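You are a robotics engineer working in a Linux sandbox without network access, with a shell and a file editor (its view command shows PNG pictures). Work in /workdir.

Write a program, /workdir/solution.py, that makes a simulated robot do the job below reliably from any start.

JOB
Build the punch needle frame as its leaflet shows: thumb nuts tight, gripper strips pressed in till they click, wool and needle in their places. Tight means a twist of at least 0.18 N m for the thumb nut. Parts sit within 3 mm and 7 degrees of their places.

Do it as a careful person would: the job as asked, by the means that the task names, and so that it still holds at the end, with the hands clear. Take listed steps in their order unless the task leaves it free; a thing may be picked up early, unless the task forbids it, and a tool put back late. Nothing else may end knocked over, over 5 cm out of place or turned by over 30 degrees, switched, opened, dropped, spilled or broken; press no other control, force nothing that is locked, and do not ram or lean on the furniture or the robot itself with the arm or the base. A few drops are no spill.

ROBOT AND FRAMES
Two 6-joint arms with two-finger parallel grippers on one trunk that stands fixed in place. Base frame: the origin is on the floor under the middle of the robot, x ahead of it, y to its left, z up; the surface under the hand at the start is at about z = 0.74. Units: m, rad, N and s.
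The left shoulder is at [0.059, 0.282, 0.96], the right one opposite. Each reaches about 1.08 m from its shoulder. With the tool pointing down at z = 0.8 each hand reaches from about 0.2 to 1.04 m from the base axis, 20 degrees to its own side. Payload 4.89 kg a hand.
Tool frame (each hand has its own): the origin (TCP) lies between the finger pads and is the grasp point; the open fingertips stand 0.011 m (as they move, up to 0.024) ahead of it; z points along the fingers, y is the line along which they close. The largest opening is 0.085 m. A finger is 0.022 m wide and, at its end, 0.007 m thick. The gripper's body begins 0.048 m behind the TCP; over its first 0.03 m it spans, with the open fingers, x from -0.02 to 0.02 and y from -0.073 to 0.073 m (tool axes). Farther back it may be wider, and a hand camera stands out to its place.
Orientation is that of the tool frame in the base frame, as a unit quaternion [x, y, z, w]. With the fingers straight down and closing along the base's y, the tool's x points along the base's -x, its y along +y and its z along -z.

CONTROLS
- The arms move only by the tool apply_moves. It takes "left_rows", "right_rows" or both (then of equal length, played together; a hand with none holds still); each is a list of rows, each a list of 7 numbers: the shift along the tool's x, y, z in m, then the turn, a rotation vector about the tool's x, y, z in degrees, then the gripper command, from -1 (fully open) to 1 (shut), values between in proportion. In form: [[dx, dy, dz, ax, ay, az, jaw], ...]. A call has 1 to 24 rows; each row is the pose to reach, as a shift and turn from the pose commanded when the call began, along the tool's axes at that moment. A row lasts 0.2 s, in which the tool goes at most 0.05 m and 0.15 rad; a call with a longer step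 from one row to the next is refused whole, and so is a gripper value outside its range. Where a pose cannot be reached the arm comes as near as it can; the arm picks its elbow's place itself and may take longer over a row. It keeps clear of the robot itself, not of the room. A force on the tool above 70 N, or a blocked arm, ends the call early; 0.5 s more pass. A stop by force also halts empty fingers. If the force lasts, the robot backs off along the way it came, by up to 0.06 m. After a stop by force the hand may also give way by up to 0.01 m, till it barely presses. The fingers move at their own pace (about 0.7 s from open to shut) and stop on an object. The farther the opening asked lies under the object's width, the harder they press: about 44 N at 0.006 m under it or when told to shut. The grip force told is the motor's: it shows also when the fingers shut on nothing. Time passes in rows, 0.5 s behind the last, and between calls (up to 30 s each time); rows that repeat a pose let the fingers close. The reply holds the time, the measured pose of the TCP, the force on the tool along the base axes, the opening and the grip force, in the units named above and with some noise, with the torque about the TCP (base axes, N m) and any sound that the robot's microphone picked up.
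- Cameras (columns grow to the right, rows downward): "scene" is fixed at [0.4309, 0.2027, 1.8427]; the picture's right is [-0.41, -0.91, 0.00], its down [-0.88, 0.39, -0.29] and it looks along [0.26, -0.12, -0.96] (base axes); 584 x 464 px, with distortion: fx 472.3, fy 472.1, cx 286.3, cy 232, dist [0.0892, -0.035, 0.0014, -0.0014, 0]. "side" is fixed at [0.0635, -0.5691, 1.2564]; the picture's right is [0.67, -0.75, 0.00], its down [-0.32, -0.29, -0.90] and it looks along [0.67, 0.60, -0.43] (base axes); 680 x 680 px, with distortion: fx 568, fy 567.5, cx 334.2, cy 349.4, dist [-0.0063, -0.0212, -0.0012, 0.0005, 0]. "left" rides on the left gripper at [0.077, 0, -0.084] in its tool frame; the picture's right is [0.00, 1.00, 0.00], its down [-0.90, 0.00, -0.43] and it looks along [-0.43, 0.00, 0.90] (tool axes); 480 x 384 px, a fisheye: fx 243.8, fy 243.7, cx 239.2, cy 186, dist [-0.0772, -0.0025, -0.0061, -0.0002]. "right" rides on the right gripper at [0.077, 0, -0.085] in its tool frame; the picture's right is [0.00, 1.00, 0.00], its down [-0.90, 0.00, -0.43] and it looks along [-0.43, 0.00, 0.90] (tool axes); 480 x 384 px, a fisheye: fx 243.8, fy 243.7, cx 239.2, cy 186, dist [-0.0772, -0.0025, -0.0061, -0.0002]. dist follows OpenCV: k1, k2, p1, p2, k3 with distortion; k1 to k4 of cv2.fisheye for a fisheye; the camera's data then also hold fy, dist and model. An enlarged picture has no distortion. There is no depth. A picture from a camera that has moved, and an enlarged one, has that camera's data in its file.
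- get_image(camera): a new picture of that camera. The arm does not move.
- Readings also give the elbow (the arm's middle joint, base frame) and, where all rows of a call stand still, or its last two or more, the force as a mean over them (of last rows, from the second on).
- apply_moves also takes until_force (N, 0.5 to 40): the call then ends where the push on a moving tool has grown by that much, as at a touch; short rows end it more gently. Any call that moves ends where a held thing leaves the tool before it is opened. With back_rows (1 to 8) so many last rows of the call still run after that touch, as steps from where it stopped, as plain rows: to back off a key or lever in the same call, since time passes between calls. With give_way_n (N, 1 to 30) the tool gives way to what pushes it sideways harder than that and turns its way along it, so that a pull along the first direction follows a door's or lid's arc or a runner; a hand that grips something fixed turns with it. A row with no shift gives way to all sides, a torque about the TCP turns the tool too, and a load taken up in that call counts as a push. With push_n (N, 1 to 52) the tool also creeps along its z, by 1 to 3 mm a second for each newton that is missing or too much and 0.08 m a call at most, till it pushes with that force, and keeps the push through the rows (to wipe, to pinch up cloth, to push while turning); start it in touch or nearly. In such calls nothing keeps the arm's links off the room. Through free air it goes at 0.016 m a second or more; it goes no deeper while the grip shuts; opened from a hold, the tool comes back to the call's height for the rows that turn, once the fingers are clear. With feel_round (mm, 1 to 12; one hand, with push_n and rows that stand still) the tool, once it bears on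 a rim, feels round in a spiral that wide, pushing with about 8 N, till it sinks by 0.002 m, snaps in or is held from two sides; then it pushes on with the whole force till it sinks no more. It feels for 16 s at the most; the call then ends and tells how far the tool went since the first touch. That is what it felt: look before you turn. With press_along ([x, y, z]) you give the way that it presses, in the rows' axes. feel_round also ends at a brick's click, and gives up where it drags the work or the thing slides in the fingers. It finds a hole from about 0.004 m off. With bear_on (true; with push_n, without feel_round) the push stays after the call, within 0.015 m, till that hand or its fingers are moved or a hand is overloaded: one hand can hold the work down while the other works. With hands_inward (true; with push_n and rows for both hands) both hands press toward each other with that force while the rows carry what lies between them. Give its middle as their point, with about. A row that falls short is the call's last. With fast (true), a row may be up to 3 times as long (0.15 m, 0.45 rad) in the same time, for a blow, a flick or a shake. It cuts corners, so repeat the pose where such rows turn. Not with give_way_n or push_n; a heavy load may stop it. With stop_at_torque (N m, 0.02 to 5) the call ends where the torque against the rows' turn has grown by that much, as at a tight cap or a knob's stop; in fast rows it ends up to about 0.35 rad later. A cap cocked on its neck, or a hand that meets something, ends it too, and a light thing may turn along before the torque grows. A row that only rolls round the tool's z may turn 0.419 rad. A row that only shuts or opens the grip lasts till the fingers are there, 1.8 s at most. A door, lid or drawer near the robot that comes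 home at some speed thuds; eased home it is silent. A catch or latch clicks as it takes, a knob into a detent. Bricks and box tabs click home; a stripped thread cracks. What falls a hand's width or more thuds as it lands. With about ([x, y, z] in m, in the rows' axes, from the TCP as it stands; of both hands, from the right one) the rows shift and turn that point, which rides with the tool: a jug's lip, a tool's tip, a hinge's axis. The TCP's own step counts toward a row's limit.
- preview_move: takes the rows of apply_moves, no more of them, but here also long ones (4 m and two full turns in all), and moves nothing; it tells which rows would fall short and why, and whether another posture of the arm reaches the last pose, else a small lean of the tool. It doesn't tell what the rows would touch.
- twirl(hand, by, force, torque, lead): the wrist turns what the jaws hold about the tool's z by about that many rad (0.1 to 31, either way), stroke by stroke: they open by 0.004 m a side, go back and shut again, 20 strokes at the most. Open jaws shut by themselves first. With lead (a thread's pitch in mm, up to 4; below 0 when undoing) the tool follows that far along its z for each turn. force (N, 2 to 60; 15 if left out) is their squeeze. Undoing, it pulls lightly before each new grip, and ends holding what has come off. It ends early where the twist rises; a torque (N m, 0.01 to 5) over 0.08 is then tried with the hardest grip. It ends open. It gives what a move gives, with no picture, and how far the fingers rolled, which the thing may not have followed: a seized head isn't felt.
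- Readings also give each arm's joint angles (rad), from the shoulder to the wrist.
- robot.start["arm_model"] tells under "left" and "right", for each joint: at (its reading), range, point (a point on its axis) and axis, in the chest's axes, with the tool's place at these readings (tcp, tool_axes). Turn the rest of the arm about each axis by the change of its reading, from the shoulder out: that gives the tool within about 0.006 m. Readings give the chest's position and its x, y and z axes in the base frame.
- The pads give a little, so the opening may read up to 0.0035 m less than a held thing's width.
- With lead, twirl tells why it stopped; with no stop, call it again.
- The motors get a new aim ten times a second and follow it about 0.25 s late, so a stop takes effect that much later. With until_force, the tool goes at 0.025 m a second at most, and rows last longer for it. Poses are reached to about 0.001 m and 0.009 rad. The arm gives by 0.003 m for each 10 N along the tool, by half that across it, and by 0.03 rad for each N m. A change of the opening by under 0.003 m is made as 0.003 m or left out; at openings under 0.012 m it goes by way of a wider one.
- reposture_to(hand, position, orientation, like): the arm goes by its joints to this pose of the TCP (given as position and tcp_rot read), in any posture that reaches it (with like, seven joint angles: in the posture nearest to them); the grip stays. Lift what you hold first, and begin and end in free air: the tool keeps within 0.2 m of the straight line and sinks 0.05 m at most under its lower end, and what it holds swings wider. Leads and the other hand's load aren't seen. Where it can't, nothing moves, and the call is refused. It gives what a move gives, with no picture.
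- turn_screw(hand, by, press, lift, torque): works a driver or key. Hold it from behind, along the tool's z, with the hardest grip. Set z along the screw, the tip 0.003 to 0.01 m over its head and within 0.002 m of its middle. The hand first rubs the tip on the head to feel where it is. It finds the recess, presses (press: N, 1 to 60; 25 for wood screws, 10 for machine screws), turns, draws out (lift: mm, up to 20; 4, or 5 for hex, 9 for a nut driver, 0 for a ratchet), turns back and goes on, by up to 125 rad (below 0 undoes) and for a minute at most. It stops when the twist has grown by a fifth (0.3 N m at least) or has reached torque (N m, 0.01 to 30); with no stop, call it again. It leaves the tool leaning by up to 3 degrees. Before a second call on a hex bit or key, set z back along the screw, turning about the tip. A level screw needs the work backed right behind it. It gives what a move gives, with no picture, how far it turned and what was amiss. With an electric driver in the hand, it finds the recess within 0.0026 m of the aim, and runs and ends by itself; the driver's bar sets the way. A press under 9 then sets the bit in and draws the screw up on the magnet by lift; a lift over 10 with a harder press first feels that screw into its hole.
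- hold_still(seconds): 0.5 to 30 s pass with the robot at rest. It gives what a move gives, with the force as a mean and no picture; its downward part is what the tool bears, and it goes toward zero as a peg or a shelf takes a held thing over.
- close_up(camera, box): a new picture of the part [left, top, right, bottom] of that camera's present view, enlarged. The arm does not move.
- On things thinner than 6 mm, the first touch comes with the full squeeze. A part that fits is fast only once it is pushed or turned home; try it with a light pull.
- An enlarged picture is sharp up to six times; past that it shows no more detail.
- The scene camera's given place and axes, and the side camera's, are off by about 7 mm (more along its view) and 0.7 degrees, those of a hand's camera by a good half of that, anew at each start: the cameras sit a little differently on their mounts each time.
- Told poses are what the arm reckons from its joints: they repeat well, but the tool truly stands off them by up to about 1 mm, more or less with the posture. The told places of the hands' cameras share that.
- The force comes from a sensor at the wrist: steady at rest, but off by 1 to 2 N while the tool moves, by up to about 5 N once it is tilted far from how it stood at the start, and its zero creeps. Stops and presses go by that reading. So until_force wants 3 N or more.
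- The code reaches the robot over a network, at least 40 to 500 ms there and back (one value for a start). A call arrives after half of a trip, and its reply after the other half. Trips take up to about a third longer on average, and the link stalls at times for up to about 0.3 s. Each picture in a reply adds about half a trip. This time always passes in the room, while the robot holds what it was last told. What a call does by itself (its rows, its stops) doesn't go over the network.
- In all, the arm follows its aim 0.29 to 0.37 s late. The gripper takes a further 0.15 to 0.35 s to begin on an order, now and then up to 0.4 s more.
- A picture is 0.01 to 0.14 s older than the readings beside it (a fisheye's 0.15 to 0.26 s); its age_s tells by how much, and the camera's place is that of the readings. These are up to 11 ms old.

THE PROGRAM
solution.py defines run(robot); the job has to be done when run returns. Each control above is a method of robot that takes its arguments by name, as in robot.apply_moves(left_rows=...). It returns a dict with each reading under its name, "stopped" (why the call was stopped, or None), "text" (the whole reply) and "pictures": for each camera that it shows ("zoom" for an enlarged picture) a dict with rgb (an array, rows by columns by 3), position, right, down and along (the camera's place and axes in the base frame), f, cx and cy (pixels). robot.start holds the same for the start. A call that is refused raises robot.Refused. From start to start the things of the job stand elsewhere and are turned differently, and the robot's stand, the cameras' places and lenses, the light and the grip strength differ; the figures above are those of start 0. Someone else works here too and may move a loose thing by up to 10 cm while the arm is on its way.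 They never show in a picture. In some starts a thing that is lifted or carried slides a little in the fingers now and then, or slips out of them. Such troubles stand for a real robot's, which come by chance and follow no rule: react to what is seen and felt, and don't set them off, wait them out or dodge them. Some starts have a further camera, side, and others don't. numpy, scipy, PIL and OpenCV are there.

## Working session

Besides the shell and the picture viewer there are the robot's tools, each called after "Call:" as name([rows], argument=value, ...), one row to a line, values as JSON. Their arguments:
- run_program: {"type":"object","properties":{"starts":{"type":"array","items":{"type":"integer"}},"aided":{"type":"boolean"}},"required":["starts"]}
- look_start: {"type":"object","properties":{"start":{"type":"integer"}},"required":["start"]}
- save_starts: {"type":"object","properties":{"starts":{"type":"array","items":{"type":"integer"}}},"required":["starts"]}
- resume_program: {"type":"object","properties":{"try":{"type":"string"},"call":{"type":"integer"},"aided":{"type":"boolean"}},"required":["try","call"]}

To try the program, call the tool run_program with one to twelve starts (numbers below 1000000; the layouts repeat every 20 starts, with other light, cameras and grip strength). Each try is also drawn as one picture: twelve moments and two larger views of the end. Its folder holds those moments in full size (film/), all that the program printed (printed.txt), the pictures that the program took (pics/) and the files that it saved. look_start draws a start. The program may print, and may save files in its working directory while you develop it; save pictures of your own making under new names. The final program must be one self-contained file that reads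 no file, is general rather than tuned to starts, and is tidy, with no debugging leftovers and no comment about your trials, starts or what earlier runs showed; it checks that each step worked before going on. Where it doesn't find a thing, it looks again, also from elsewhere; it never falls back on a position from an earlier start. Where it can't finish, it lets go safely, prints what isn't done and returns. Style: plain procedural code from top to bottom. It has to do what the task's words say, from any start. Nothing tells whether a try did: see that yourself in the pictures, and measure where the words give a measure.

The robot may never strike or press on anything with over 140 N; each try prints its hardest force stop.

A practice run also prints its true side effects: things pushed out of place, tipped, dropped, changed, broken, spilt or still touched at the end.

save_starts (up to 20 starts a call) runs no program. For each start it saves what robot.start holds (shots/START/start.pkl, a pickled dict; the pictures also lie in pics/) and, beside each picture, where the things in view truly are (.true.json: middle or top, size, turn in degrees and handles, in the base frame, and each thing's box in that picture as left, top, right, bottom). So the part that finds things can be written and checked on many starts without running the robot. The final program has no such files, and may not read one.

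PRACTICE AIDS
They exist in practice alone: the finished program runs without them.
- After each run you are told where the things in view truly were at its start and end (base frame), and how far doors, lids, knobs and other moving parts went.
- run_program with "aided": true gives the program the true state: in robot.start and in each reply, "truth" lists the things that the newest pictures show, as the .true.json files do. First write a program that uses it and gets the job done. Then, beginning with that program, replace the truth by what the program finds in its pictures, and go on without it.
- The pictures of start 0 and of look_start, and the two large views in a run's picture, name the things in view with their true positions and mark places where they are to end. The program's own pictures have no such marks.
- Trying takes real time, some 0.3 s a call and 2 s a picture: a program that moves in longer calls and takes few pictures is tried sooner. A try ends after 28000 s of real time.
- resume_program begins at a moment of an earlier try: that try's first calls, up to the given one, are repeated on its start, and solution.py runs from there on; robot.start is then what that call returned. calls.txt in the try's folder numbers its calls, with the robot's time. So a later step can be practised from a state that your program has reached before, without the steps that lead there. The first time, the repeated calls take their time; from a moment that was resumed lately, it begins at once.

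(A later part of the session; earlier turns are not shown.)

Call:
run_program(starts=[133,135,136,137,138,139,140,141,142,143,144,154])

```text
start 133: the program ran to its end; ended at 7415 s after 1892 calls; force stops 0; side effects: none; picture: runs/033_start133/film.png
truly, at the start (base frame, m): frame base middle [0.787, 0.218, 0.763], turned -91.0 degrees; frame leg middle [0.657, -0.194, 0.813], turned -91.0 degrees; frame leg middle [0.729, -0.195, 0.813], turned -91.0 degrees; frame leg middle [0.801, -0.195, 0.813], turned -91.0 degrees; frame leg middle [0.873, -0.196, 0.813], turned -91.0 degrees; long rail middle [0.718, 0.645, 0.756], turned -2.0 degrees; long rail middle [0.716, 0.587, 0.756], turned -2.0 degrees; short rail middle [0.713, 0.529, 0.756], turned -2.0 degrees; short rail middle [0.711, 0.471, 0.756], turned -2.0 degrees; wool spindle middle [0.866, -0.096, 0.791], turned -91.0 degrees; rug wool cake middle [0.6, 0.068, 0.767], turned -70.0 degrees; rug needle middle [0.866, -0.141, 0.809], turned -91.0 degrees; thumb nut middle [0.613, 0.349, 0.754], turned 103.0 degrees; thumb nut middle [0.609, 0.28, 0.754], turned -90.0 degrees; thumb nut middle [0.609, 0.222, 0.754], turned -90.0 degrees; thumb nut middle [0.608, 0.164, 0.754], turned -90.0 degrees
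truly, at the end (base frame, m): frame base middle [0.787, 0.218, 0.763], turned -91.0 degrees; frame leg middle [0.704, 0.366, 0.809], turned -90.0 degrees; frame leg middle [0.718, 0.051, 0.801], turned -91.0 degrees; frame leg middle [0.871, 0.134, 0.809], turned -1.0 degrees; frame leg middle [0.874, 0.364, 0.809], turned 179.0 degrees; long rail middle [0.718, 0.645, 0.756], turned -2.0 degrees; long rail middle [0.716, 0.587, 0.756], turned -2.0 degrees; short rail middle [0.713, 0.529, 0.756], turned -2.0 degrees; short rail middle [0.711, 0.471, 0.756], turned -2.0 degrees; wool spindle middle [0.845, 0.082, 0.787], turned -53.0 degrees; rug wool cake middle [0.6, 0.068, 0.767], turned -70.0 degrees; rug needle middle [0.866, -0.14, 0.809], turned -91.0 degrees; thumb nut middle [0.613, 0.349, 0.754], turned 103.0 degrees; thumb nut middle [0.609, 0.28, 0.754], turned -90.0 degrees; thumb nut middle [0.609, 0.222, 0.754], turned -90.0 degrees; thumb nut middle [0.608, 0.164, 0.754], turned -90.0 degrees
[52] Setback: the spindle has slipped out.
[140] Setback: the leg has slipped out.
[228] Setback: the leg has slipped out.
[258] Setback: the leg has slipped out.
[487] Setback: no leg was found.
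[625] Setback: no leg was found.
[803] Setback: no leg was found.
[943] Setback: no leg was found.
[1095] Setback: no leg was found.
[1239] Setback: no leg was found.
[1398] Setback: no leg was found.
[1563] Setback: no leg was found.
[1718] Setback: no leg was found.
[1881] Setback: no leg was found.
[1891] LEFT ['leg']
[1891] DONE 4 12593s

start 135: the program ran to its end; ended at 7577 s after 1972 calls; force stops 0; side effects: none; picture: runs/033_start135/film.png
truly, at the start (base frame, m): frame base middle [0.644, 0.106, 0.763], turned -90.0 degrees; frame leg middle [0.47, -0.303, 0.813], turned -90.0 degrees; frame leg middle [0.542, -0.302, 0.813], turned -90.0 degrees; frame leg middle [0.614, -0.302, 0.813], turned -90.0 degrees; frame leg middle [0.686, -0.302, 0.813], turned -90.0 degrees; long rail middle [0.592, 0.545, 0.756], turned 5.0 degrees; long rail middle [0.597, 0.487, 0.756], turned 5.0 degrees; short rail middle [0.602, 0.429, 0.756], turned 5.0 degrees; short rail middle [0.607, 0.371, 0.756], turned 5.0 degrees; wool spindle middle [0.678, -0.202, 0.791], turned -90.0 degrees; rug wool cake middle [0.433, -0.009, 0.767], turned -92.0 degrees; rug needle middle [0.678, -0.247, 0.809], turned -90.0 degrees; thumb nut middle [0.44, 0.246, 0.754], turned -92.0 degrees; thumb nut middle [0.439, 0.188, 0.754], turned -92.0 degrees; thumb nut middle [0.437, 0.13, 0.754], turned -92.0 degrees; thumb nut middle [0.437, 0.05, 0.754], turned -23.0 degrees
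truly, at the end (base frame, m): frame base middle [0.644, 0.105, 0.763], turned -90.0 degrees; frame leg middle [0.559, 0.252, 0.809], turned -90.0 degrees; frame leg middle [0.729, 0.022, 0.809], turned -90.0 degrees; frame leg middle [0.729, 0.252, 0.809], turned -90.0 degrees; frame leg middle [0.575, -0.21, 0.759], turned 79.0 degrees; long rail middle [0.592, 0.545, 0.756], turned 5.0 degrees; long rail middle [0.597, 0.487, 0.756], turned 5.0 degrees; short rail middle [0.602, 0.429, 0.756], turned 5.0 degrees; short rail middle [0.607, 0.371, 0.756], turned 5.0 degrees; wool spindle middle [0.704, -0.03, 0.787], turned -157.0 degrees; rug wool cake middle [0.433, -0.009, 0.767], turned -92.0 degrees; rug needle middle [0.678, -0.247, 0.809], turned -94.0 degrees; thumb nut middle [0.44, 0.246, 0.754], turned -92.0 degrees; thumb nut middle [0.439, 0.188, 0.754], turned -92.0 degrees; thumb nut middle [0.437, 0.13, 0.754], turned -92.0 degrees; thumb nut middle [0.437, 0.05, 0.754], turned -23.0 degrees
[52] Setback: the spindle has slipped out.
[138] Setback: the leg has slipped out.
[270] Setback: the leg has slipped out.
[332] Setback: the leg has slipped out.
[542] Setback: what looks like a leg cannot be taken.
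[557] Setback: what looks like a leg cannot be taken.
[889] Setback: no leg was found.
[1030] Setback: no leg was found.
[1179] Setback: the leg has been moved.
[1346] Setback: no leg was found.
[1489] Setback: the leg has been moved.
[1660] Setback: no leg was found.
[1809] Setback: no leg was found.
[1960] Setback: no leg was found.
[1971] LEFT ['leg']
[1971] DONE 4 13092s

start 136: the program ran to its end; ended at 4924 s after 1852 calls; force stops 0; side effects: none; picture: runs/033_start136/film.png
truly, at the start (base frame, m): frame base middle [0.682, 0.21, 0.763], turned -90.0 degrees; frame leg middle [0.524, -0.195, 0.813], turned -90.0 degrees; frame leg middle [0.596, -0.195, 0.813], turned -90.0 degrees; frame leg middle [0.668, -0.195, 0.813], turned -90.0 degrees; frame leg middle [0.74, -0.195, 0.813], turned -90.0 degrees; long rail middle [0.615, 0.651, 0.756], turned -6.0 degrees; long rail middle [0.61, 0.593, 0.756], turned -6.0 degrees; short rail middle [0.604, 0.535, 0.756], turned -6.0 degrees; short rail middle [0.598, 0.478, 0.756], turned -6.0 degrees; wool spindle middle [0.732, -0.095, 0.791], turned -90.0 degrees; rug wool cake middle [0.487, 0.087, 0.767], turned -91.0 degrees; rug needle middle [0.732, -0.14, 0.809], turned -90.0 degrees; thumb nut middle [0.491, 0.342, 0.754], turned -91.0 degrees; thumb nut middle [0.49, 0.284, 0.754], turned -91.0 degrees; thumb nut middle [0.489, 0.226, 0.754], turned -91.0 degrees; thumb nut middle [0.49, 0.18, 0.754], turned 144.0 degrees
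truly, at the end (base frame, m): frame base middle [0.681, 0.21, 0.763], turned -90.0 degrees; frame leg middle [0.596, 0.127, 0.809], turned -89.0 degrees; frame leg middle [0.595, 0.358, 0.809], turned -90.0 degrees; frame leg middle [0.766, 0.127, 0.809], turned -90.0 degrees; frame leg middle [0.766, 0.357, 0.809], turned 1.0 degrees; long rail middle [0.595, 0.243, 0.849], turned -90.0 degrees; long rail middle [0.766, 0.243, 0.849], turned -90.0 degrees; short rail middle [0.68, 0.358, 0.849], turned 0.0 degrees; short rail middle [0.68, 0.128, 0.849], turned 0.0 degrees; wool spindle middle [0.742, 0.075, 0.788], turned -56.0 degrees; rug wool cake middle [0.743, 0.075, 0.785], turned -150.0 degrees; rug needle middle [0.672, 0.031, 0.75], turned 90.0 degrees; thumb nut middle [0.766, 0.357, 0.873], turned -90.0 degrees; thumb nut middle [0.595, 0.358, 0.873], turned -91.0 degrees; thumb nut middle [0.596, 0.127, 0.873], turned -87.0 degrees; thumb nut middle [0.766, 0.127, 0.873], turned 171.0 degrees
[89] Setback: the leg has slipped out.
[249] Setback: the long rail has slipped out.
[309] Setback: the long rail has slipped out.
[367] Setback: the short rail has slipped out.
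[427] Setback: the short rail has slipped out.
[491] Setback: the short rail has slipped out.
[581] Setback: the nut has slipped out.
[665] Setback: the nut has slipped out.
[801] Setback: the long strip has slipped out.
[862] Setback: what looks like a long strip cannot be taken.
[878] Setback: what looks like a long strip cannot be taken.
[1055] Setback: the wool has slipped out.
[1134] Setback: the needle has slipped out.
[1202] Setback: what looks like a needle cannot be taken.
[1219] Setback: what looks like a needle cannot be taken.
[1242] Setback: there is no way to take the long strip.
[1327] Setback: what looks like a needle cannot be taken.
[1343] Setback: there is no way to take the long strip.
[1359] Setback: what looks like a needle cannot be taken.
[1495] Setback: there is no way to take the long strip.
[1568] Setback: what looks like a needle cannot be taken.
[1651] Setback: what looks like a long strip cannot be taken.
[1667] Setback: what looks like a needle cannot be taken.
[1683] Setback: there is no way to take the long strip.
[1776] Setback: what looks like a needle cannot be taken.
[1792] Setback: there is no way to take the long strip.
[1808] Setback: what looks like a needle cannot be taken.
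[1824] Setback: there is no way to take the long strip.
[1840] Setback: what looks like a needle cannot be taken.
[1851] LEFT ['long strip', 'needle']
[1851] DONE 17 8129s

start 137: the program ran to its end; ended at 1944 s after 801 calls; force stops 0; side effects: none; picture: runs/033_start137/film.png
truly, at the start (base frame, m): frame base middle [0.638, 0.158, 0.763], turned -89.0 degrees; frame leg middle [0.465, -0.249, 0.813], turned -89.0 degrees; frame leg middle [0.537, -0.248, 0.813], turned -89.0 degrees; frame leg middle [0.609, -0.246, 0.813], turned -89.0 degrees; frame leg middle [0.681, -0.245, 0.813], turned -89.0 degrees; long rail middle [0.59, 0.611, 0.756], turned -12.0 degrees; long rail middle [0.578, 0.555, 0.756], turned -12.0 degrees; short rail middle [0.486, 0.507, 0.756], turned 167.0 degrees; short rail middle [0.553, 0.442, 0.756], turned -12.0 degrees; wool spindle middle [0.671, -0.145, 0.791], turned -89.0 degrees; rug wool cake middle [0.455, 0.032, 0.767], turned -88.0 degrees; rug needle middle [0.672, -0.19, 0.809], turned -89.0 degrees; thumb nut middle [0.446, 0.287, 0.754], turned -88.0 degrees; thumb nut middle [0.448, 0.229, 0.754], turned -88.0 degrees; thumb nut middle [0.45, 0.171, 0.754], turned -88.0 degrees; thumb nut middle [0.452, 0.113, 0.754], turned -88.0 degrees
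truly, at the end (base frame, m): frame base middle [0.638, 0.158, 0.763], turned -89.0 degrees; frame leg middle [0.554, 0.073, 0.809], turned -88.0 degrees; frame leg middle [0.549, 0.303, 0.809], turned 1.0 degrees; frame leg middle [0.724, 0.077, 0.809], turned -89.0 degrees; frame leg middle [0.719, 0.307, 0.809], turned -88.0 degrees; long rail middle [0.551, 0.187, 0.849], turned -89.0 degrees; long rail middle [0.722, 0.192, 0.849], turned -89.0 degrees; short rail middle [0.634, 0.305, 0.849], turned -178.0 degrees; short rail middle [0.639, 0.074, 0.849], turned 2.0 degrees; wool spindle middle [0.701, 0.024, 0.787], turned -58.0 degrees; rug wool cake middle [0.456, 0.032, 0.767], turned -88.0 degrees; rug needle middle [0.672, -0.19, 0.809], turned -89.0 degrees; thumb nut middle [0.719, 0.307, 0.873], turned -145.0 degrees; thumb nut middle [0.549, 0.303, 0.873], turned -87.0 degrees; thumb nut middle [0.463, 0.16, 0.76], turned -130.0 degrees; thumb nut middle [0.724, 0.077, 0.873], turned -115.0 degrees
[84] Setback: the leg has slipped out.
[214] Setback: the leg has slipped out.
[300] Setback: the fingers met something on their way to the long rail.
[331] Setback: the long rail has slipped out.
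[447] Setback: the short rail has slipped out.
[539] Setback: the nut has slipped out.
[593] Setback: the nut has slipped out.
[679] Setback: the nut has slipped out.
[800] LEFT ['nut']
[800] DONE 12 4671s

start 138: the program ran to its end; ended at 4035 s after 1611 calls; force stops 0; side effects: none; picture: runs/033_start138/film.png
truly, at the start (base frame, m): frame base middle [0.749, 0.114, 0.763], turned -90.0 degrees; frame leg middle [0.595, -0.296, 0.813], turned -89.0 degrees; frame leg middle [0.667, -0.295, 0.813], turned -89.0 degrees; frame leg middle [0.739, -0.294, 0.813], turned -89.0 degrees; frame leg middle [0.811, -0.292, 0.813], turned -89.0 degrees; long rail middle [0.712, 0.536, 0.756], turned -9.0 degrees; long rail middle [0.703, 0.478, 0.756], turned -9.0 degrees; short rail middle [0.694, 0.421, 0.756], turned -9.0 degrees; short rail middle [0.685, 0.364, 0.756], turned -9.0 degrees; wool spindle middle [0.801, -0.192, 0.791], turned -89.0 degrees; rug wool cake middle [0.553, -0.004, 0.767], turned -91.0 degrees; rug needle middle [0.802, -0.237, 0.809], turned -89.0 degrees; thumb nut middle [0.558, 0.265, 0.754], turned 11.0 degrees; thumb nut middle [0.558, 0.193, 0.754], turned -91.0 degrees; thumb nut middle [0.547, 0.15, 0.754], turned 81.0 degrees; thumb nut middle [0.555, 0.077, 0.754], turned -91.0 degrees
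truly, at the end (base frame, m): frame base middle [0.749, 0.113, 0.763], turned -90.0 degrees; frame leg middle [0.719, 0.029, 0.777], turned -91.0 degrees; frame leg middle [0.664, 0.258, 0.809], turned -90.0 degrees; frame leg middle [0.831, 0.03, 0.81], turned -90.0 degrees; frame leg middle [0.835, 0.26, 0.809], turned 0.0 degrees; long rail middle [0.651, 0.142, 0.844], turned -96.0 degrees; long rail middle [0.832, 0.144, 0.85], turned -91.0 degrees; short rail middle [0.749, 0.259, 0.85], turned 1.0 degrees; short rail middle [0.745, 0.031, 0.836], turned -1.0 degrees; wool spindle middle [0.81, -0.022, 0.787], turned -115.0 degrees; rug wool cake middle [0.811, -0.024, 0.785], turned 162.0 degrees; rug needle middle [0.689, -0.022, 0.809], turned -119.0 degrees; thumb nut middle [0.834, 0.26, 0.873], turned -15.0 degrees; thumb nut middle [0.664, 0.257, 0.873], turned -99.0 degrees; thumb nut middle [0.73, 0.005, 0.778], turned -156.0 degrees; thumb nut middle [0.827, 0.03, 0.873], turned 161.0 degrees
[51] Setback: the spindle has slipped out.
[127] Setback: the leg has slipped out.
[181] Setback: the leg has slipped out.
[355] Setback: the long rail has slipped out.
[421] Setback: the fingers met something on their way to the long rail.
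[452] Setback: the long rail has slipped out.
[520] Setback: the short rail has slipped out.
[547] Setback: the short rail has slipped out.
[615] Setback: the short rail has slipped out.
[676] Setback: the nut has slipped out.
[776] Setback: the nut has slipped out.
[904] Setback: the nut has slipped out.
[1009] Setback: the long strip has slipped out.
[1072] Setback: the long strip has slipped out.
[1206] Setback: the short strip has slipped out.
[1234] Setback: the short strip has slipped out.
[1250] Setback: there is no way to take the short strip.
[1279] Setback: the wool has slipped out.
[1393] Setback: the short strip has slipped out.
[1419] Setback: the left hand has no clear way.
[1460] Setback: the short strip has slipped out.
[1519] Setback: the right hand has no clear way.
[1561] Setback: the fingers missed the short strip.
[1597] Setback: the fingers missed the short strip.
[1610] LEFT ['short strip']
[1610] DONE 18 7412s

start 139: the program ran to its end; ended at 3540 s after 1479 calls; force stops 0; side effects: none; picture: runs/033_start139/film.png
truly, at the start (base frame, m): frame base middle [0.804, 0.163, 0.763], turned -89.0 degrees; frame leg middle [0.635, -0.238, 0.813], turned -93.0 degrees; frame leg middle [0.707, -0.242, 0.813], turned -93.0 degrees; frame leg middle [0.779, -0.245, 0.813], turned -93.0 degrees; frame leg middle [0.851, -0.249, 0.813], turned -93.0 degrees; long rail middle [0.779, 0.597, 0.756], turned -2.0 degrees; long rail middle [0.777, 0.539, 0.756], turned -2.0 degrees; short rail middle [0.775, 0.481, 0.756], turned -2.0 degrees; short rail middle [0.774, 0.423, 0.756], turned -2.0 degrees; wool spindle middle [0.848, -0.149, 0.791], turned -93.0 degrees; rug wool cake middle [0.59, 0.046, 0.767], turned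 41.0 degrees; rug needle middle [0.845, -0.193, 0.809], turned -93.0 degrees; thumb nut middle [0.56, 0.246, 0.748], turned -25.0 degrees; thumb nut middle [0.616, 0.246, 0.754], turned -95.0 degrees; thumb nut middle [0.62, 0.202, 0.754], turned 96.0 degrees; thumb nut middle [0.601, 0.305, 0.754], turned 70.0 degrees
truly, at the end (base frame, m): frame base middle [0.804, 0.164, 0.763], turned -90.0 degrees; frame leg middle [0.72, 0.08, 0.809], turned -88.0 degrees; frame leg middle [0.718, 0.31, 0.809], turned -89.0 degrees; frame leg middle [0.888, 0.311, 0.809], turned -178.0 degrees; frame leg middle [0.889, 0.081, 0.809], turned -179.0 degrees; long rail middle [0.718, 0.194, 0.849], turned -90.0 degrees; long rail middle [0.89, 0.197, 0.849], turned -90.0 degrees; short rail middle [0.804, 0.311, 0.849], turned 0.0 degrees; short rail middle [0.804, 0.08, 0.849], turned 0.0 degrees; wool spindle middle [0.864, 0.029, 0.787], turned -60.0 degrees; rug wool cake middle [0.864, 0.03, 0.785], turned -19.0 degrees; rug needle middle [0.744, 0.029, 0.809], turned 172.0 degrees; thumb nut middle [0.72, 0.08, 0.873], turned -53.0 degrees; thumb nut middle [0.888, 0.311, 0.873], turned -20.0 degrees; thumb nut middle [0.889, 0.081, 0.873], turned 107.0 degrees; thumb nut middle [0.718, 0.31, 0.873], turned 127.0 degrees
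[52] Setback: the spindle has slipped out.
[118] Setback: the leg has slipped out.
[171] Setback: the leg has slipped out.
[234] Setback: the leg has slipped out.
[266] Setback: the leg has slipped out.
[410] Setback: the leg has slipped out.
[474] Setback: the leg has slipped out.
[628] Setback: the long rail has slipped out.
[688] Setback: the short rail has slipped out.
[709] Setback: the fingers met something on their way to the short rail.
[781] Setback: the short rail has slipped out.
[842] Setback: the nut has slipped out.
[944] Setback: the nut has slipped out.
[969] Setback: the nut has slipped out.
[1023] Setback: the nut has slipped out.
[1041] Setback: there is no way to take the nut.
[1195] Setback: the long strip has slipped out.
[1260] Setback: the short strip has slipped out.
[1406] Setback: the needle has slipped out.
[1458] Setback: the base did not show where it was.
[1479] DONE 19 6580s

start 140: the program ran to its end; ended at 2886 s after 1126 calls; force stops 0; side effects: none; picture: runs/033_start140/film.png
truly, at the start (base frame, m): frame base middle [0.799, 0.06, 0.763], turned -88.0 degrees; frame leg middle [0.61, -0.349, 0.813], turned -90.0 degrees; frame leg middle [0.682, -0.349, 0.813], turned -90.0 degrees; frame leg middle [0.754, -0.348, 0.813], turned -90.0 degrees; frame leg middle [0.826, -0.348, 0.813], turned -90.0 degrees; long rail middle [0.754, 0.491, 0.756], turned -11.0 degrees; long rail middle [0.743, 0.434, 0.756], turned -11.0 degrees; short rail middle [0.721, 0.389, 0.756], turned 166.0 degrees; short rail middle [0.721, 0.321, 0.756], turned -11.0 degrees; wool spindle middle [0.818, -0.248, 0.791], turned -90.0 degrees; rug wool cake middle [0.609, -0.042, 0.767], turned -59.0 degrees; rug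 needle middle [0.818, -0.293, 0.809], turned -90.0 degrees; thumb nut middle [0.623, 0.197, 0.754], turned -94.0 degrees; thumb nut middle [0.561, 0.1, 0.748], turned 41.0 degrees; thumb nut middle [0.638, 0.106, 0.754], turned 159.0 degrees; thumb nut middle [0.612, 0.024, 0.754], turned -94.0 degrees
truly, at the end (base frame, m): frame base middle [0.798, 0.061, 0.763], turned -87.0 degrees; frame leg middle [0.717, -0.026, 0.809], turned 94.0 degrees; frame leg middle [0.706, 0.204, 0.809], turned -87.0 degrees; frame leg middle [0.887, -0.018, 0.809], turned 4.0 degrees; frame leg middle [0.876, 0.212, 0.809], turned -87.0 degrees; long rail middle [0.711, 0.09, 0.849], turned -87.0 degrees; long rail middle [0.882, 0.097, 0.849], turned -87.0 degrees; short rail middle [0.791, 0.208, 0.849], turned -178.0 degrees; short rail middle [0.803, -0.021, 0.849], turned 2.0 degrees; wool spindle middle [0.864, -0.071, 0.787], turned -140.0 degrees; rug wool cake middle [0.864, -0.07, 0.785], turned -177.0 degrees; rug needle middle [0.744, -0.077, 0.809], turned 101.0 degrees; thumb nut middle [0.876, 0.212, 0.873], turned -91.0 degrees; thumb nut middle [0.717, -0.026, 0.873], turned 16.0 degrees; thumb nut middle [0.706, 0.204, 0.873], turned 162.0 degrees; thumb nut middle [0.887, -0.018, 0.873], turned -90.0 degrees
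[97] Setback: the leg has slipped out.
[168] Setback: the right hand has no clear way.
[204] Setback: the right hand has no clear way.
[242] Setback: the leg has slipped out.
[329] Setback: the leg has slipped out.
[446] Setback: the leg has slipped out.
[580] Setback: the long rail has slipped out.
[819] Setback: the long strip has slipped out.
[1080] Setback: the needle has slipped out.
[1126] DONE 19 5725s

start 141: the program ran to its end; ended at 3063 s after 925 calls; force stops 0; side effects: frame rail0 on the floor; picture: runs/033_start141/film.png
truly, at the start (base frame, m): frame base middle [0.757, 0.162, 0.763], turned -91.0 degrees; frame leg middle [0.595, -0.271, 0.813], turned -83.0 degrees; frame leg middle [0.667, -0.262, 0.813], turned -83.0 degrees; frame leg middle [0.738, -0.253, 0.813], turned -83.0 degrees; frame leg middle [0.81, -0.245, 0.813], turned -83.0 degrees; long rail middle [0.721, 0.601, 0.756], turned -10.0 degrees; long rail middle [0.711, 0.544, 0.756], turned -10.0 degrees; short rail middle [0.701, 0.487, 0.756], turned -10.0 degrees; short rail middle [0.691, 0.43, 0.756], turned -10.0 degrees; wool spindle middle [0.79, -0.146, 0.791], turned -83.0 degrees; rug wool cake middle [0.543, 0.056, 0.767], turned -98.0 degrees; rug needle middle [0.795, -0.191, 0.809], turned -83.0 degrees; thumb nut middle [0.565, 0.325, 0.754], turned 10.0 degrees; thumb nut middle [0.564, 0.262, 0.754], turned -10.0 degrees; thumb nut middle [0.587, 0.21, 0.754], turned 118.0 degrees; thumb nut middle [0.555, 0.136, 0.754], turned -98.0 degrees
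truly, at the end (base frame, m): frame base middle [0.757, 0.162, 0.763], turned -91.0 degrees; frame leg middle [0.67, 0.079, 0.809], turned 179.0 degrees; frame leg middle [0.673, 0.309, 0.809], turned -1.0 degrees; frame leg middle [0.841, 0.077, 0.809], turned -91.0 degrees; frame leg middle [0.843, 0.308, 0.809], turned -1.0 degrees; long rail middle [0.365, -0.558, 0.01], turned -6.0 degrees; long rail middle [0.842, 0.193, 0.849], turned -90.0 degrees; short rail middle [0.701, 0.487, 0.756], turned -10.0 degrees; short rail middle [0.69, 0.43, 0.756], turned -10.0 degrees; wool spindle middle [0.815, 0.026, 0.787], turned -82.0 degrees; rug wool cake middle [0.543, 0.056, 0.767], turned -98.0 degrees; rug needle middle [0.795, -0.191, 0.809], turned -83.0 degrees; thumb nut middle [0.565, 0.325, 0.754], turned 10.0 degrees; thumb nut middle [0.564, 0.262, 0.754], turned -10.0 degrees; thumb nut middle [0.587, 0.21, 0.754], turned 118.0 degrees; thumb nut middle [0.555, 0.136, 0.754], turned -98.0 degrees
[50] Setback: the spindle has slipped out.
[149] Setback: the leg has slipped out.
[242] Setback: the leg has slipped out.
[386] Setback: the long rail has slipped out.
[435] Setback: the long rail cannot be put there as it is held.
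[490] Setback: the long rail has been moved.
[556] Setback: the long rail has been moved.
[614] Setback: the long rail has been moved.
[697] Setback: there is no way to take the long rail.
[715] Setback: what looks like a long rail cannot be taken.
[886] Setback: what looks like a long rail cannot be taken.
[900] Setback: what looks like a long rail cannot be taken.
[914] Setback: what looks like a long rail cannot be taken.
[924] LEFT ['long rail']
[924] DONE 6 6346s

start 142: the program ran to its end; ended at 1526 s after 645 calls; force stops 0; side effects: none; picture: runs/033_start142/film.png
truly, at the start (base frame, m): frame base middle [0.749, 0.208, 0.763], turned -93.0 degrees; frame leg middle [0.574, -0.195, 0.813], turned -90.0 degrees; frame leg middle [0.646, -0.195, 0.813], turned -90.0 degrees; frame leg middle [0.718, -0.195, 0.813], turned -90.0 degrees; frame leg middle [0.79, -0.195, 0.813], turned -90.0 degrees; long rail middle [0.708, 0.662, 0.756], turned -12.0 degrees; long rail middle [0.696, 0.605, 0.756], turned -12.0 degrees; short rail middle [0.684, 0.548, 0.756], turned -12.0 degrees; short rail middle [0.697, 0.484, 0.756], turned -15.0 degrees; wool spindle middle [0.782, -0.095, 0.791], turned -90.0 degrees; rug wool cake middle [0.551, 0.092, 0.767], turned -87.0 degrees; rug needle middle [0.782, -0.14, 0.809], turned -90.0 degrees; thumb nut middle [0.548, 0.345, 0.754], turned 141.0 degrees; thumb nut middle [0.539, 0.288, 0.754], turned -87.0 degrees; thumb nut middle [0.534, 0.245, 0.754], turned -166.0 degrees; thumb nut middle [0.546, 0.172, 0.754], turned -87.0 degrees
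truly, at the end (base frame, m): frame base middle [0.749, 0.208, 0.763], turned -93.0 degrees; frame leg middle [0.66, 0.13, 0.809], turned -93.0 degrees; frame leg middle [0.673, 0.36, 0.809], turned 177.0 degrees; frame leg middle [0.83, 0.12, 0.809], turned 177.0 degrees; frame leg middle [0.843, 0.35, 0.809], turned -3.0 degrees; long rail middle [0.666, 0.245, 0.849], turned -93.0 degrees; long rail middle [0.836, 0.235, 0.849], turned -93.0 degrees; short rail middle [0.673, 0.502, 0.761], turned -12.0 degrees; short rail middle [0.745, 0.124, 0.849], turned -3.0 degrees; wool spindle middle [0.802, 0.069, 0.787], turned -20.0 degrees; rug wool cake middle [0.551, 0.092, 0.767], turned -87.0 degrees; rug needle middle [0.782, -0.14, 0.809], turned -90.0 degrees; thumb nut middle [0.548, 0.345, 0.754], turned 141.0 degrees; thumb nut middle [0.539, 0.288, 0.754], turned -87.0 degrees; thumb nut middle [0.534, 0.245, 0.754], turned -166.0 degrees; thumb nut middle [0.546, 0.172, 0.754], turned -87.0 degrees
[116] Setback: the leg has slipped out.
[215] Setback: the leg has slipped out.
[304] Setback: the long rail has slipped out.
[361] Setback: the long rail has slipped out.
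[418] Setback: the short rail has slipped out.
[479] Setback: the short rail has slipped out.
[561] Setback: the fingertips did not find what they were to slide.
[644] LEFT ['short rail']
[644] DONE 8 3005s

start 143: the program ran to its end; ended at 4383 s after 1380 calls; force stops 0; side effects: frame rail2 on the floor; picture: runs/033_start143/film.png
truly, at the start (base frame, m): frame base middle [0.664, 0.203, 0.763], turned -90.0 degrees; frame leg middle [0.495, -0.211, 0.813], turned -87.0 degrees; frame leg middle [0.567, -0.208, 0.813], turned -87.0 degrees; frame leg middle [0.638, -0.205, 0.813], turned -87.0 degrees; frame leg middle [0.71, -0.202, 0.813], turned -87.0 degrees; long rail middle [0.623, 0.611, 0.756], turned 1.0 degrees; long rail middle [0.624, 0.553, 0.756], turned 1.0 degrees; short rail middle [0.625, 0.495, 0.756], turned 1.0 degrees; short rail middle [0.657, 0.441, 0.756], turned 0.0 degrees; wool spindle middle [0.698, -0.102, 0.791], turned -87.0 degrees; rug wool cake middle [0.466, 0.085, 0.767], turned -92.0 degrees; rug needle middle [0.7, -0.147, 0.809], turned -87.0 degrees; thumb nut middle [0.472, 0.34, 0.754], turned -92.0 degrees; thumb nut middle [0.471, 0.282, 0.754], turned -92.0 degrees; thumb nut middle [0.489, 0.234, 0.754], turned -135.0 degrees; thumb nut middle [0.484, 0.155, 0.754], turned 98.0 degrees
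truly, at the end (base frame, m): frame base middle [0.664, 0.203, 0.763], turned -90.0 degrees; frame leg middle [0.579, 0.12, 0.809], turned -89.0 degrees; frame leg middle [0.579, 0.35, 0.809], turned -90.0 degrees; frame leg middle [0.749, 0.119, 0.809], turned -89.0 degrees; frame leg middle [0.75, 0.349, 0.809], turned 0.0 degrees; long rail middle [0.579, 0.235, 0.849], turned -90.0 degrees; long rail middle [0.749, 0.235, 0.849], turned 90.0 degrees; short rail middle [0.273, -0.264, 0.01], turned -131.0 degrees; short rail middle [0.663, 0.119, 0.849], turned 0.0 degrees; wool spindle middle [0.724, 0.068, 0.787], turned -60.0 degrees; rug wool cake middle [0.466, 0.085, 0.767], turned -92.0 degrees; rug needle middle [0.7, -0.147, 0.809], turned -87.0 degrees; thumb nut middle [0.472, 0.34, 0.754], turned -92.0 degrees; thumb nut middle [0.471, 0.282, 0.754], turned -92.0 degrees; thumb nut middle [0.489, 0.234, 0.754], turned -135.0 degrees; thumb nut middle [0.484, 0.155, 0.754], turned 98.0 degrees
[85] Setback: the leg has slipped out.
[176] Setback: the leg has slipped out.
[222] Setback: the left hand did not get through: it fell short.
[243] Setback: the left hand did not get through: it fell short.
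[270] Setback: the leg has slipped out.
[330] Setback: the leg has slipped out.
[393] Setback: the long rail has slipped out.
[500] Setback: the short rail has slipped out.
[574] Setback: the short rail has slipped out.
[633] Setback: the right hand has no clear way.
[781] Setback: no short rail was found.
[901] Setback: no short rail was found.
[1014] Setback: no short rail was found.
[1137] Setback: no short rail was found.
[1254] Setback: no short rail was found.
[1369] Setback: no short rail was found.
[1379] LEFT ['short rail']
[1379] DONE 8 8004s

start 144: the program ran to its end; ended at 1491 s after 524 calls; force stops 0; side effects: none; picture: runs/033_start144/film.png
truly, at the start (base frame, m): frame base middle [0.698, 0.014, 0.763], turned -91.0 degrees; frame leg middle [0.528, -0.396, 0.813], turned -90.0 degrees; frame leg middle [0.6, -0.396, 0.813], turned -90.0 degrees; frame leg middle [0.672, -0.395, 0.813], turned -90.0 degrees; frame leg middle [0.744, -0.395, 0.813], turned -90.0 degrees; long rail middle [0.648, 0.433, 0.756], turned 5.0 degrees; long rail middle [0.653, 0.375, 0.756], turned 5.0 degrees; short rail middle [0.658, 0.318, 0.756], turned 5.0 degrees; short rail middle [0.663, 0.26, 0.756], turned 5.0 degrees; wool spindle middle [0.735, -0.295, 0.791], turned -90.0 degrees; rug wool cake middle [0.511, -0.098, 0.767], turned -91.0 degrees; rug needle middle [0.735, -0.34, 0.809], turned -90.0 degrees; thumb nut middle [0.457, 0.107, 0.748], turned 43.0 degrees; thumb nut middle [0.515, 0.099, 0.754], turned -91.0 degrees; thumb nut middle [0.513, 0.041, 0.754], turned -91.0 degrees; thumb nut middle [0.512, -0.017, 0.754], turned -91.0 degrees
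truly, at the end (base frame, m): frame base middle [0.698, 0.014, 0.763], turned -91.0 degrees; frame leg middle [0.566, -0.082, 0.753], turned 178.0 degrees; frame leg middle [0.616, 0.162, 0.809], turned -91.0 degrees; frame leg middle [0.835, -0.064, 0.753], turned 10.0 degrees; frame leg middle [0.786, 0.159, 0.809], turned -2.0 degrees; long rail middle [0.648, 0.433, 0.756], turned 5.0 degrees; long rail middle [0.653, 0.375, 0.756], turned 5.0 degrees; short rail middle [0.658, 0.318, 0.756], turned 5.0 degrees; short rail middle [0.663, 0.26, 0.756], turned 5.0 degrees; wool spindle middle [0.756, -0.122, 0.787], turned -33.0 degrees; rug wool cake middle [0.506, -0.1, 0.767], turned -92.0 degrees; rug needle middle [0.735, -0.34, 0.809], turned -90.0 degrees; thumb nut middle [0.457, 0.107, 0.748], turned 43.0 degrees; thumb nut middle [0.515, 0.099, 0.754], turned -91.0 degrees; thumb nut middle [0.513, 0.041, 0.754], turned -91.0 degrees; thumb nut middle [0.512, -0.017, 0.754], turned -91.0 degrees
[111] Setback: the leg has slipped out.
[154] Setback: the leg has slipped out.
[178] Setback: there is no way to take the leg.
[194] Setback: there is no way to take the leg.
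[253] Setback: the leg has slipped out.
[272] Setback: there is no way to take the leg.
[288] Setback: there is no way to take the leg.
[304] Setback: there is no way to take the leg.
[320] Setback: there is no way to take the leg.
[336] Setback: there is no way to take the leg.
[352] Setback: there is no way to take the leg.
[368] Setback: there is no way to take the leg.
[384] Setback: there is no way to take the leg.
[400] Setback: there is no way to take the leg.
[416] Setback: there is no way to take the leg.
[432] Setback: there is no way to take the leg.
[448] Setback: there is no way to take the leg.
[464] Setback: there is no way to take the leg.
[480] Setback: there is no way to take the leg.
[496] Setback: there is no way to take the leg.
[512] Setback: there is no way to take the leg.
[523] LEFT ['leg', 'leg']
[523] DONE 3 2988s

start 154: the program ran to its end; ended at 2568 s after 1136 calls; force stops 0; side effects: none; picture: runs/033_start154/film.png
truly, at the start (base frame, m): frame base middle [0.856, 0.161, 0.763], turned -91.0 degrees; frame leg middle [0.674, -0.284, 0.813], turned -80.0 degrees; frame leg middle [0.745, -0.272, 0.813], turned -80.0 degrees; frame leg middle [0.816, -0.259, 0.813], turned -80.0 degrees; frame leg middle [0.886, -0.247, 0.813], turned -80.0 degrees; long rail middle [0.746, 0.59, 0.756], turned 1.0 degrees; long rail middle [0.747, 0.532, 0.756], turned 1.0 degrees; short rail middle [0.748, 0.474, 0.756], turned 1.0 degrees; short rail middle [0.749, 0.416, 0.756], turned 1.0 degrees; wool spindle middle [0.862, -0.15, 0.791], turned -80.0 degrees; rug wool cake middle [0.665, 0.038, 0.767], turned -92.0 degrees; rug needle middle [0.869, -0.194, 0.809], turned -80.0 degrees; thumb nut middle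 [0.618, 0.295, 0.748], turned 72.0 degrees; thumb nut middle [0.673, 0.235, 0.754], turned -92.0 degrees; thumb nut middle [0.671, 0.177, 0.754], turned -92.0 degrees; thumb nut middle [0.669, 0.119, 0.754], turned -92.0 degrees
truly, at the end (base frame, m): frame base middle [0.856, 0.161, 0.763], turned -91.0 degrees; frame leg middle [0.77, 0.079, 0.809], turned -90.0 degrees; frame leg middle [0.773, 0.309, 0.809], turned 0.0 degrees; frame leg middle [0.94, 0.077, 0.809], turned -1.0 degrees; frame leg middle [0.943, 0.307, 0.809], turned -90.0 degrees; long rail middle [0.771, 0.193, 0.849], turned -91.0 degrees; long rail middle [0.942, 0.191, 0.849], turned -91.0 degrees; short rail middle [0.858, 0.308, 0.849], turned 180.0 degrees; short rail middle [0.855, 0.077, 0.849], turned -1.0 degrees; wool spindle middle [0.914, 0.025, 0.787], turned -27.0 degrees; rug wool cake middle [0.915, 0.025, 0.785], turned -60.0 degrees; rug needle middle [0.795, 0.027, 0.809], turned -120.0 degrees; thumb nut middle [0.773, 0.309, 0.873], turned 77.0 degrees; thumb nut middle [0.943, 0.307, 0.873], turned -125.0 degrees; thumb nut middle [0.77, 0.079, 0.873], turned -92.0 degrees; thumb nut middle [0.94, 0.077, 0.873], turned -93.0 degrees
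[86] Setback: the leg has slipped out.
[117] Setback: the leg has slipped out.
[345] Setback: the long rail has slipped out.
[453] Setback: the short rail has slipped out.
[557] Setback: the nut has slipped out.
[640] Setback: the nut has slipped out.
[722] Setback: the long strip has slipped out.
[759] Setback: the long strip has slipped out.
[802] Setback: the fingers missed the long strip.
[835] Setback: the long strip has slipped out.
[930] Setback: the short strip has slipped out.
[1136] DONE 19 4774s
```

```bash
cd /workdir; ls; ls runs | tail -15; wc -l src/*.py; cat lg.sh build.sh
```

```text
__pycache__
build.sh
dev
dumptruth.py
lg.sh
mont.py
pics
runs
shots
solution.py
src
src_ctx5
src_ctx6
src_ctx7
src_ctx8
src_ctx9
start0
031_start132
032_start132
032_start134
033_start133
033_start135
033_start136
033_start137
033_start138
033_start139
033_start140
033_start141
033_start142
033_start143
033_start144
033_start154
   356 src/p0_shapes.py
   264 src/p1_arm.py
   656 src/p2_see.py
   252 src/p3_plan.py
   571 src/p4_job.py
  2099 total
#!/bin/bash
# lg.sh run from to [grep -v pattern]
awk -v a=$2 -v b=$3 '{n=substr($1,2)+0; if(n>=a&&n<=b) print}' runs/$1*/log.txt | grep -vE "${4:-^$}" | sed -E 's/ +/ /g; s/STOP:stopped in row [0-9]+ \((left|right) hand\): the force on the tool changed.*/TOUCH/; s/apply_moves //' | cut -c1-${W:-200}
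#!/bin/bash
# ./build.sh [extra dev file ...]
cd /workdir; cat src/p*.py > dev/core.py; cat dev/core.py "$@" > solution.py; python3 -m py_compile solution.py
```

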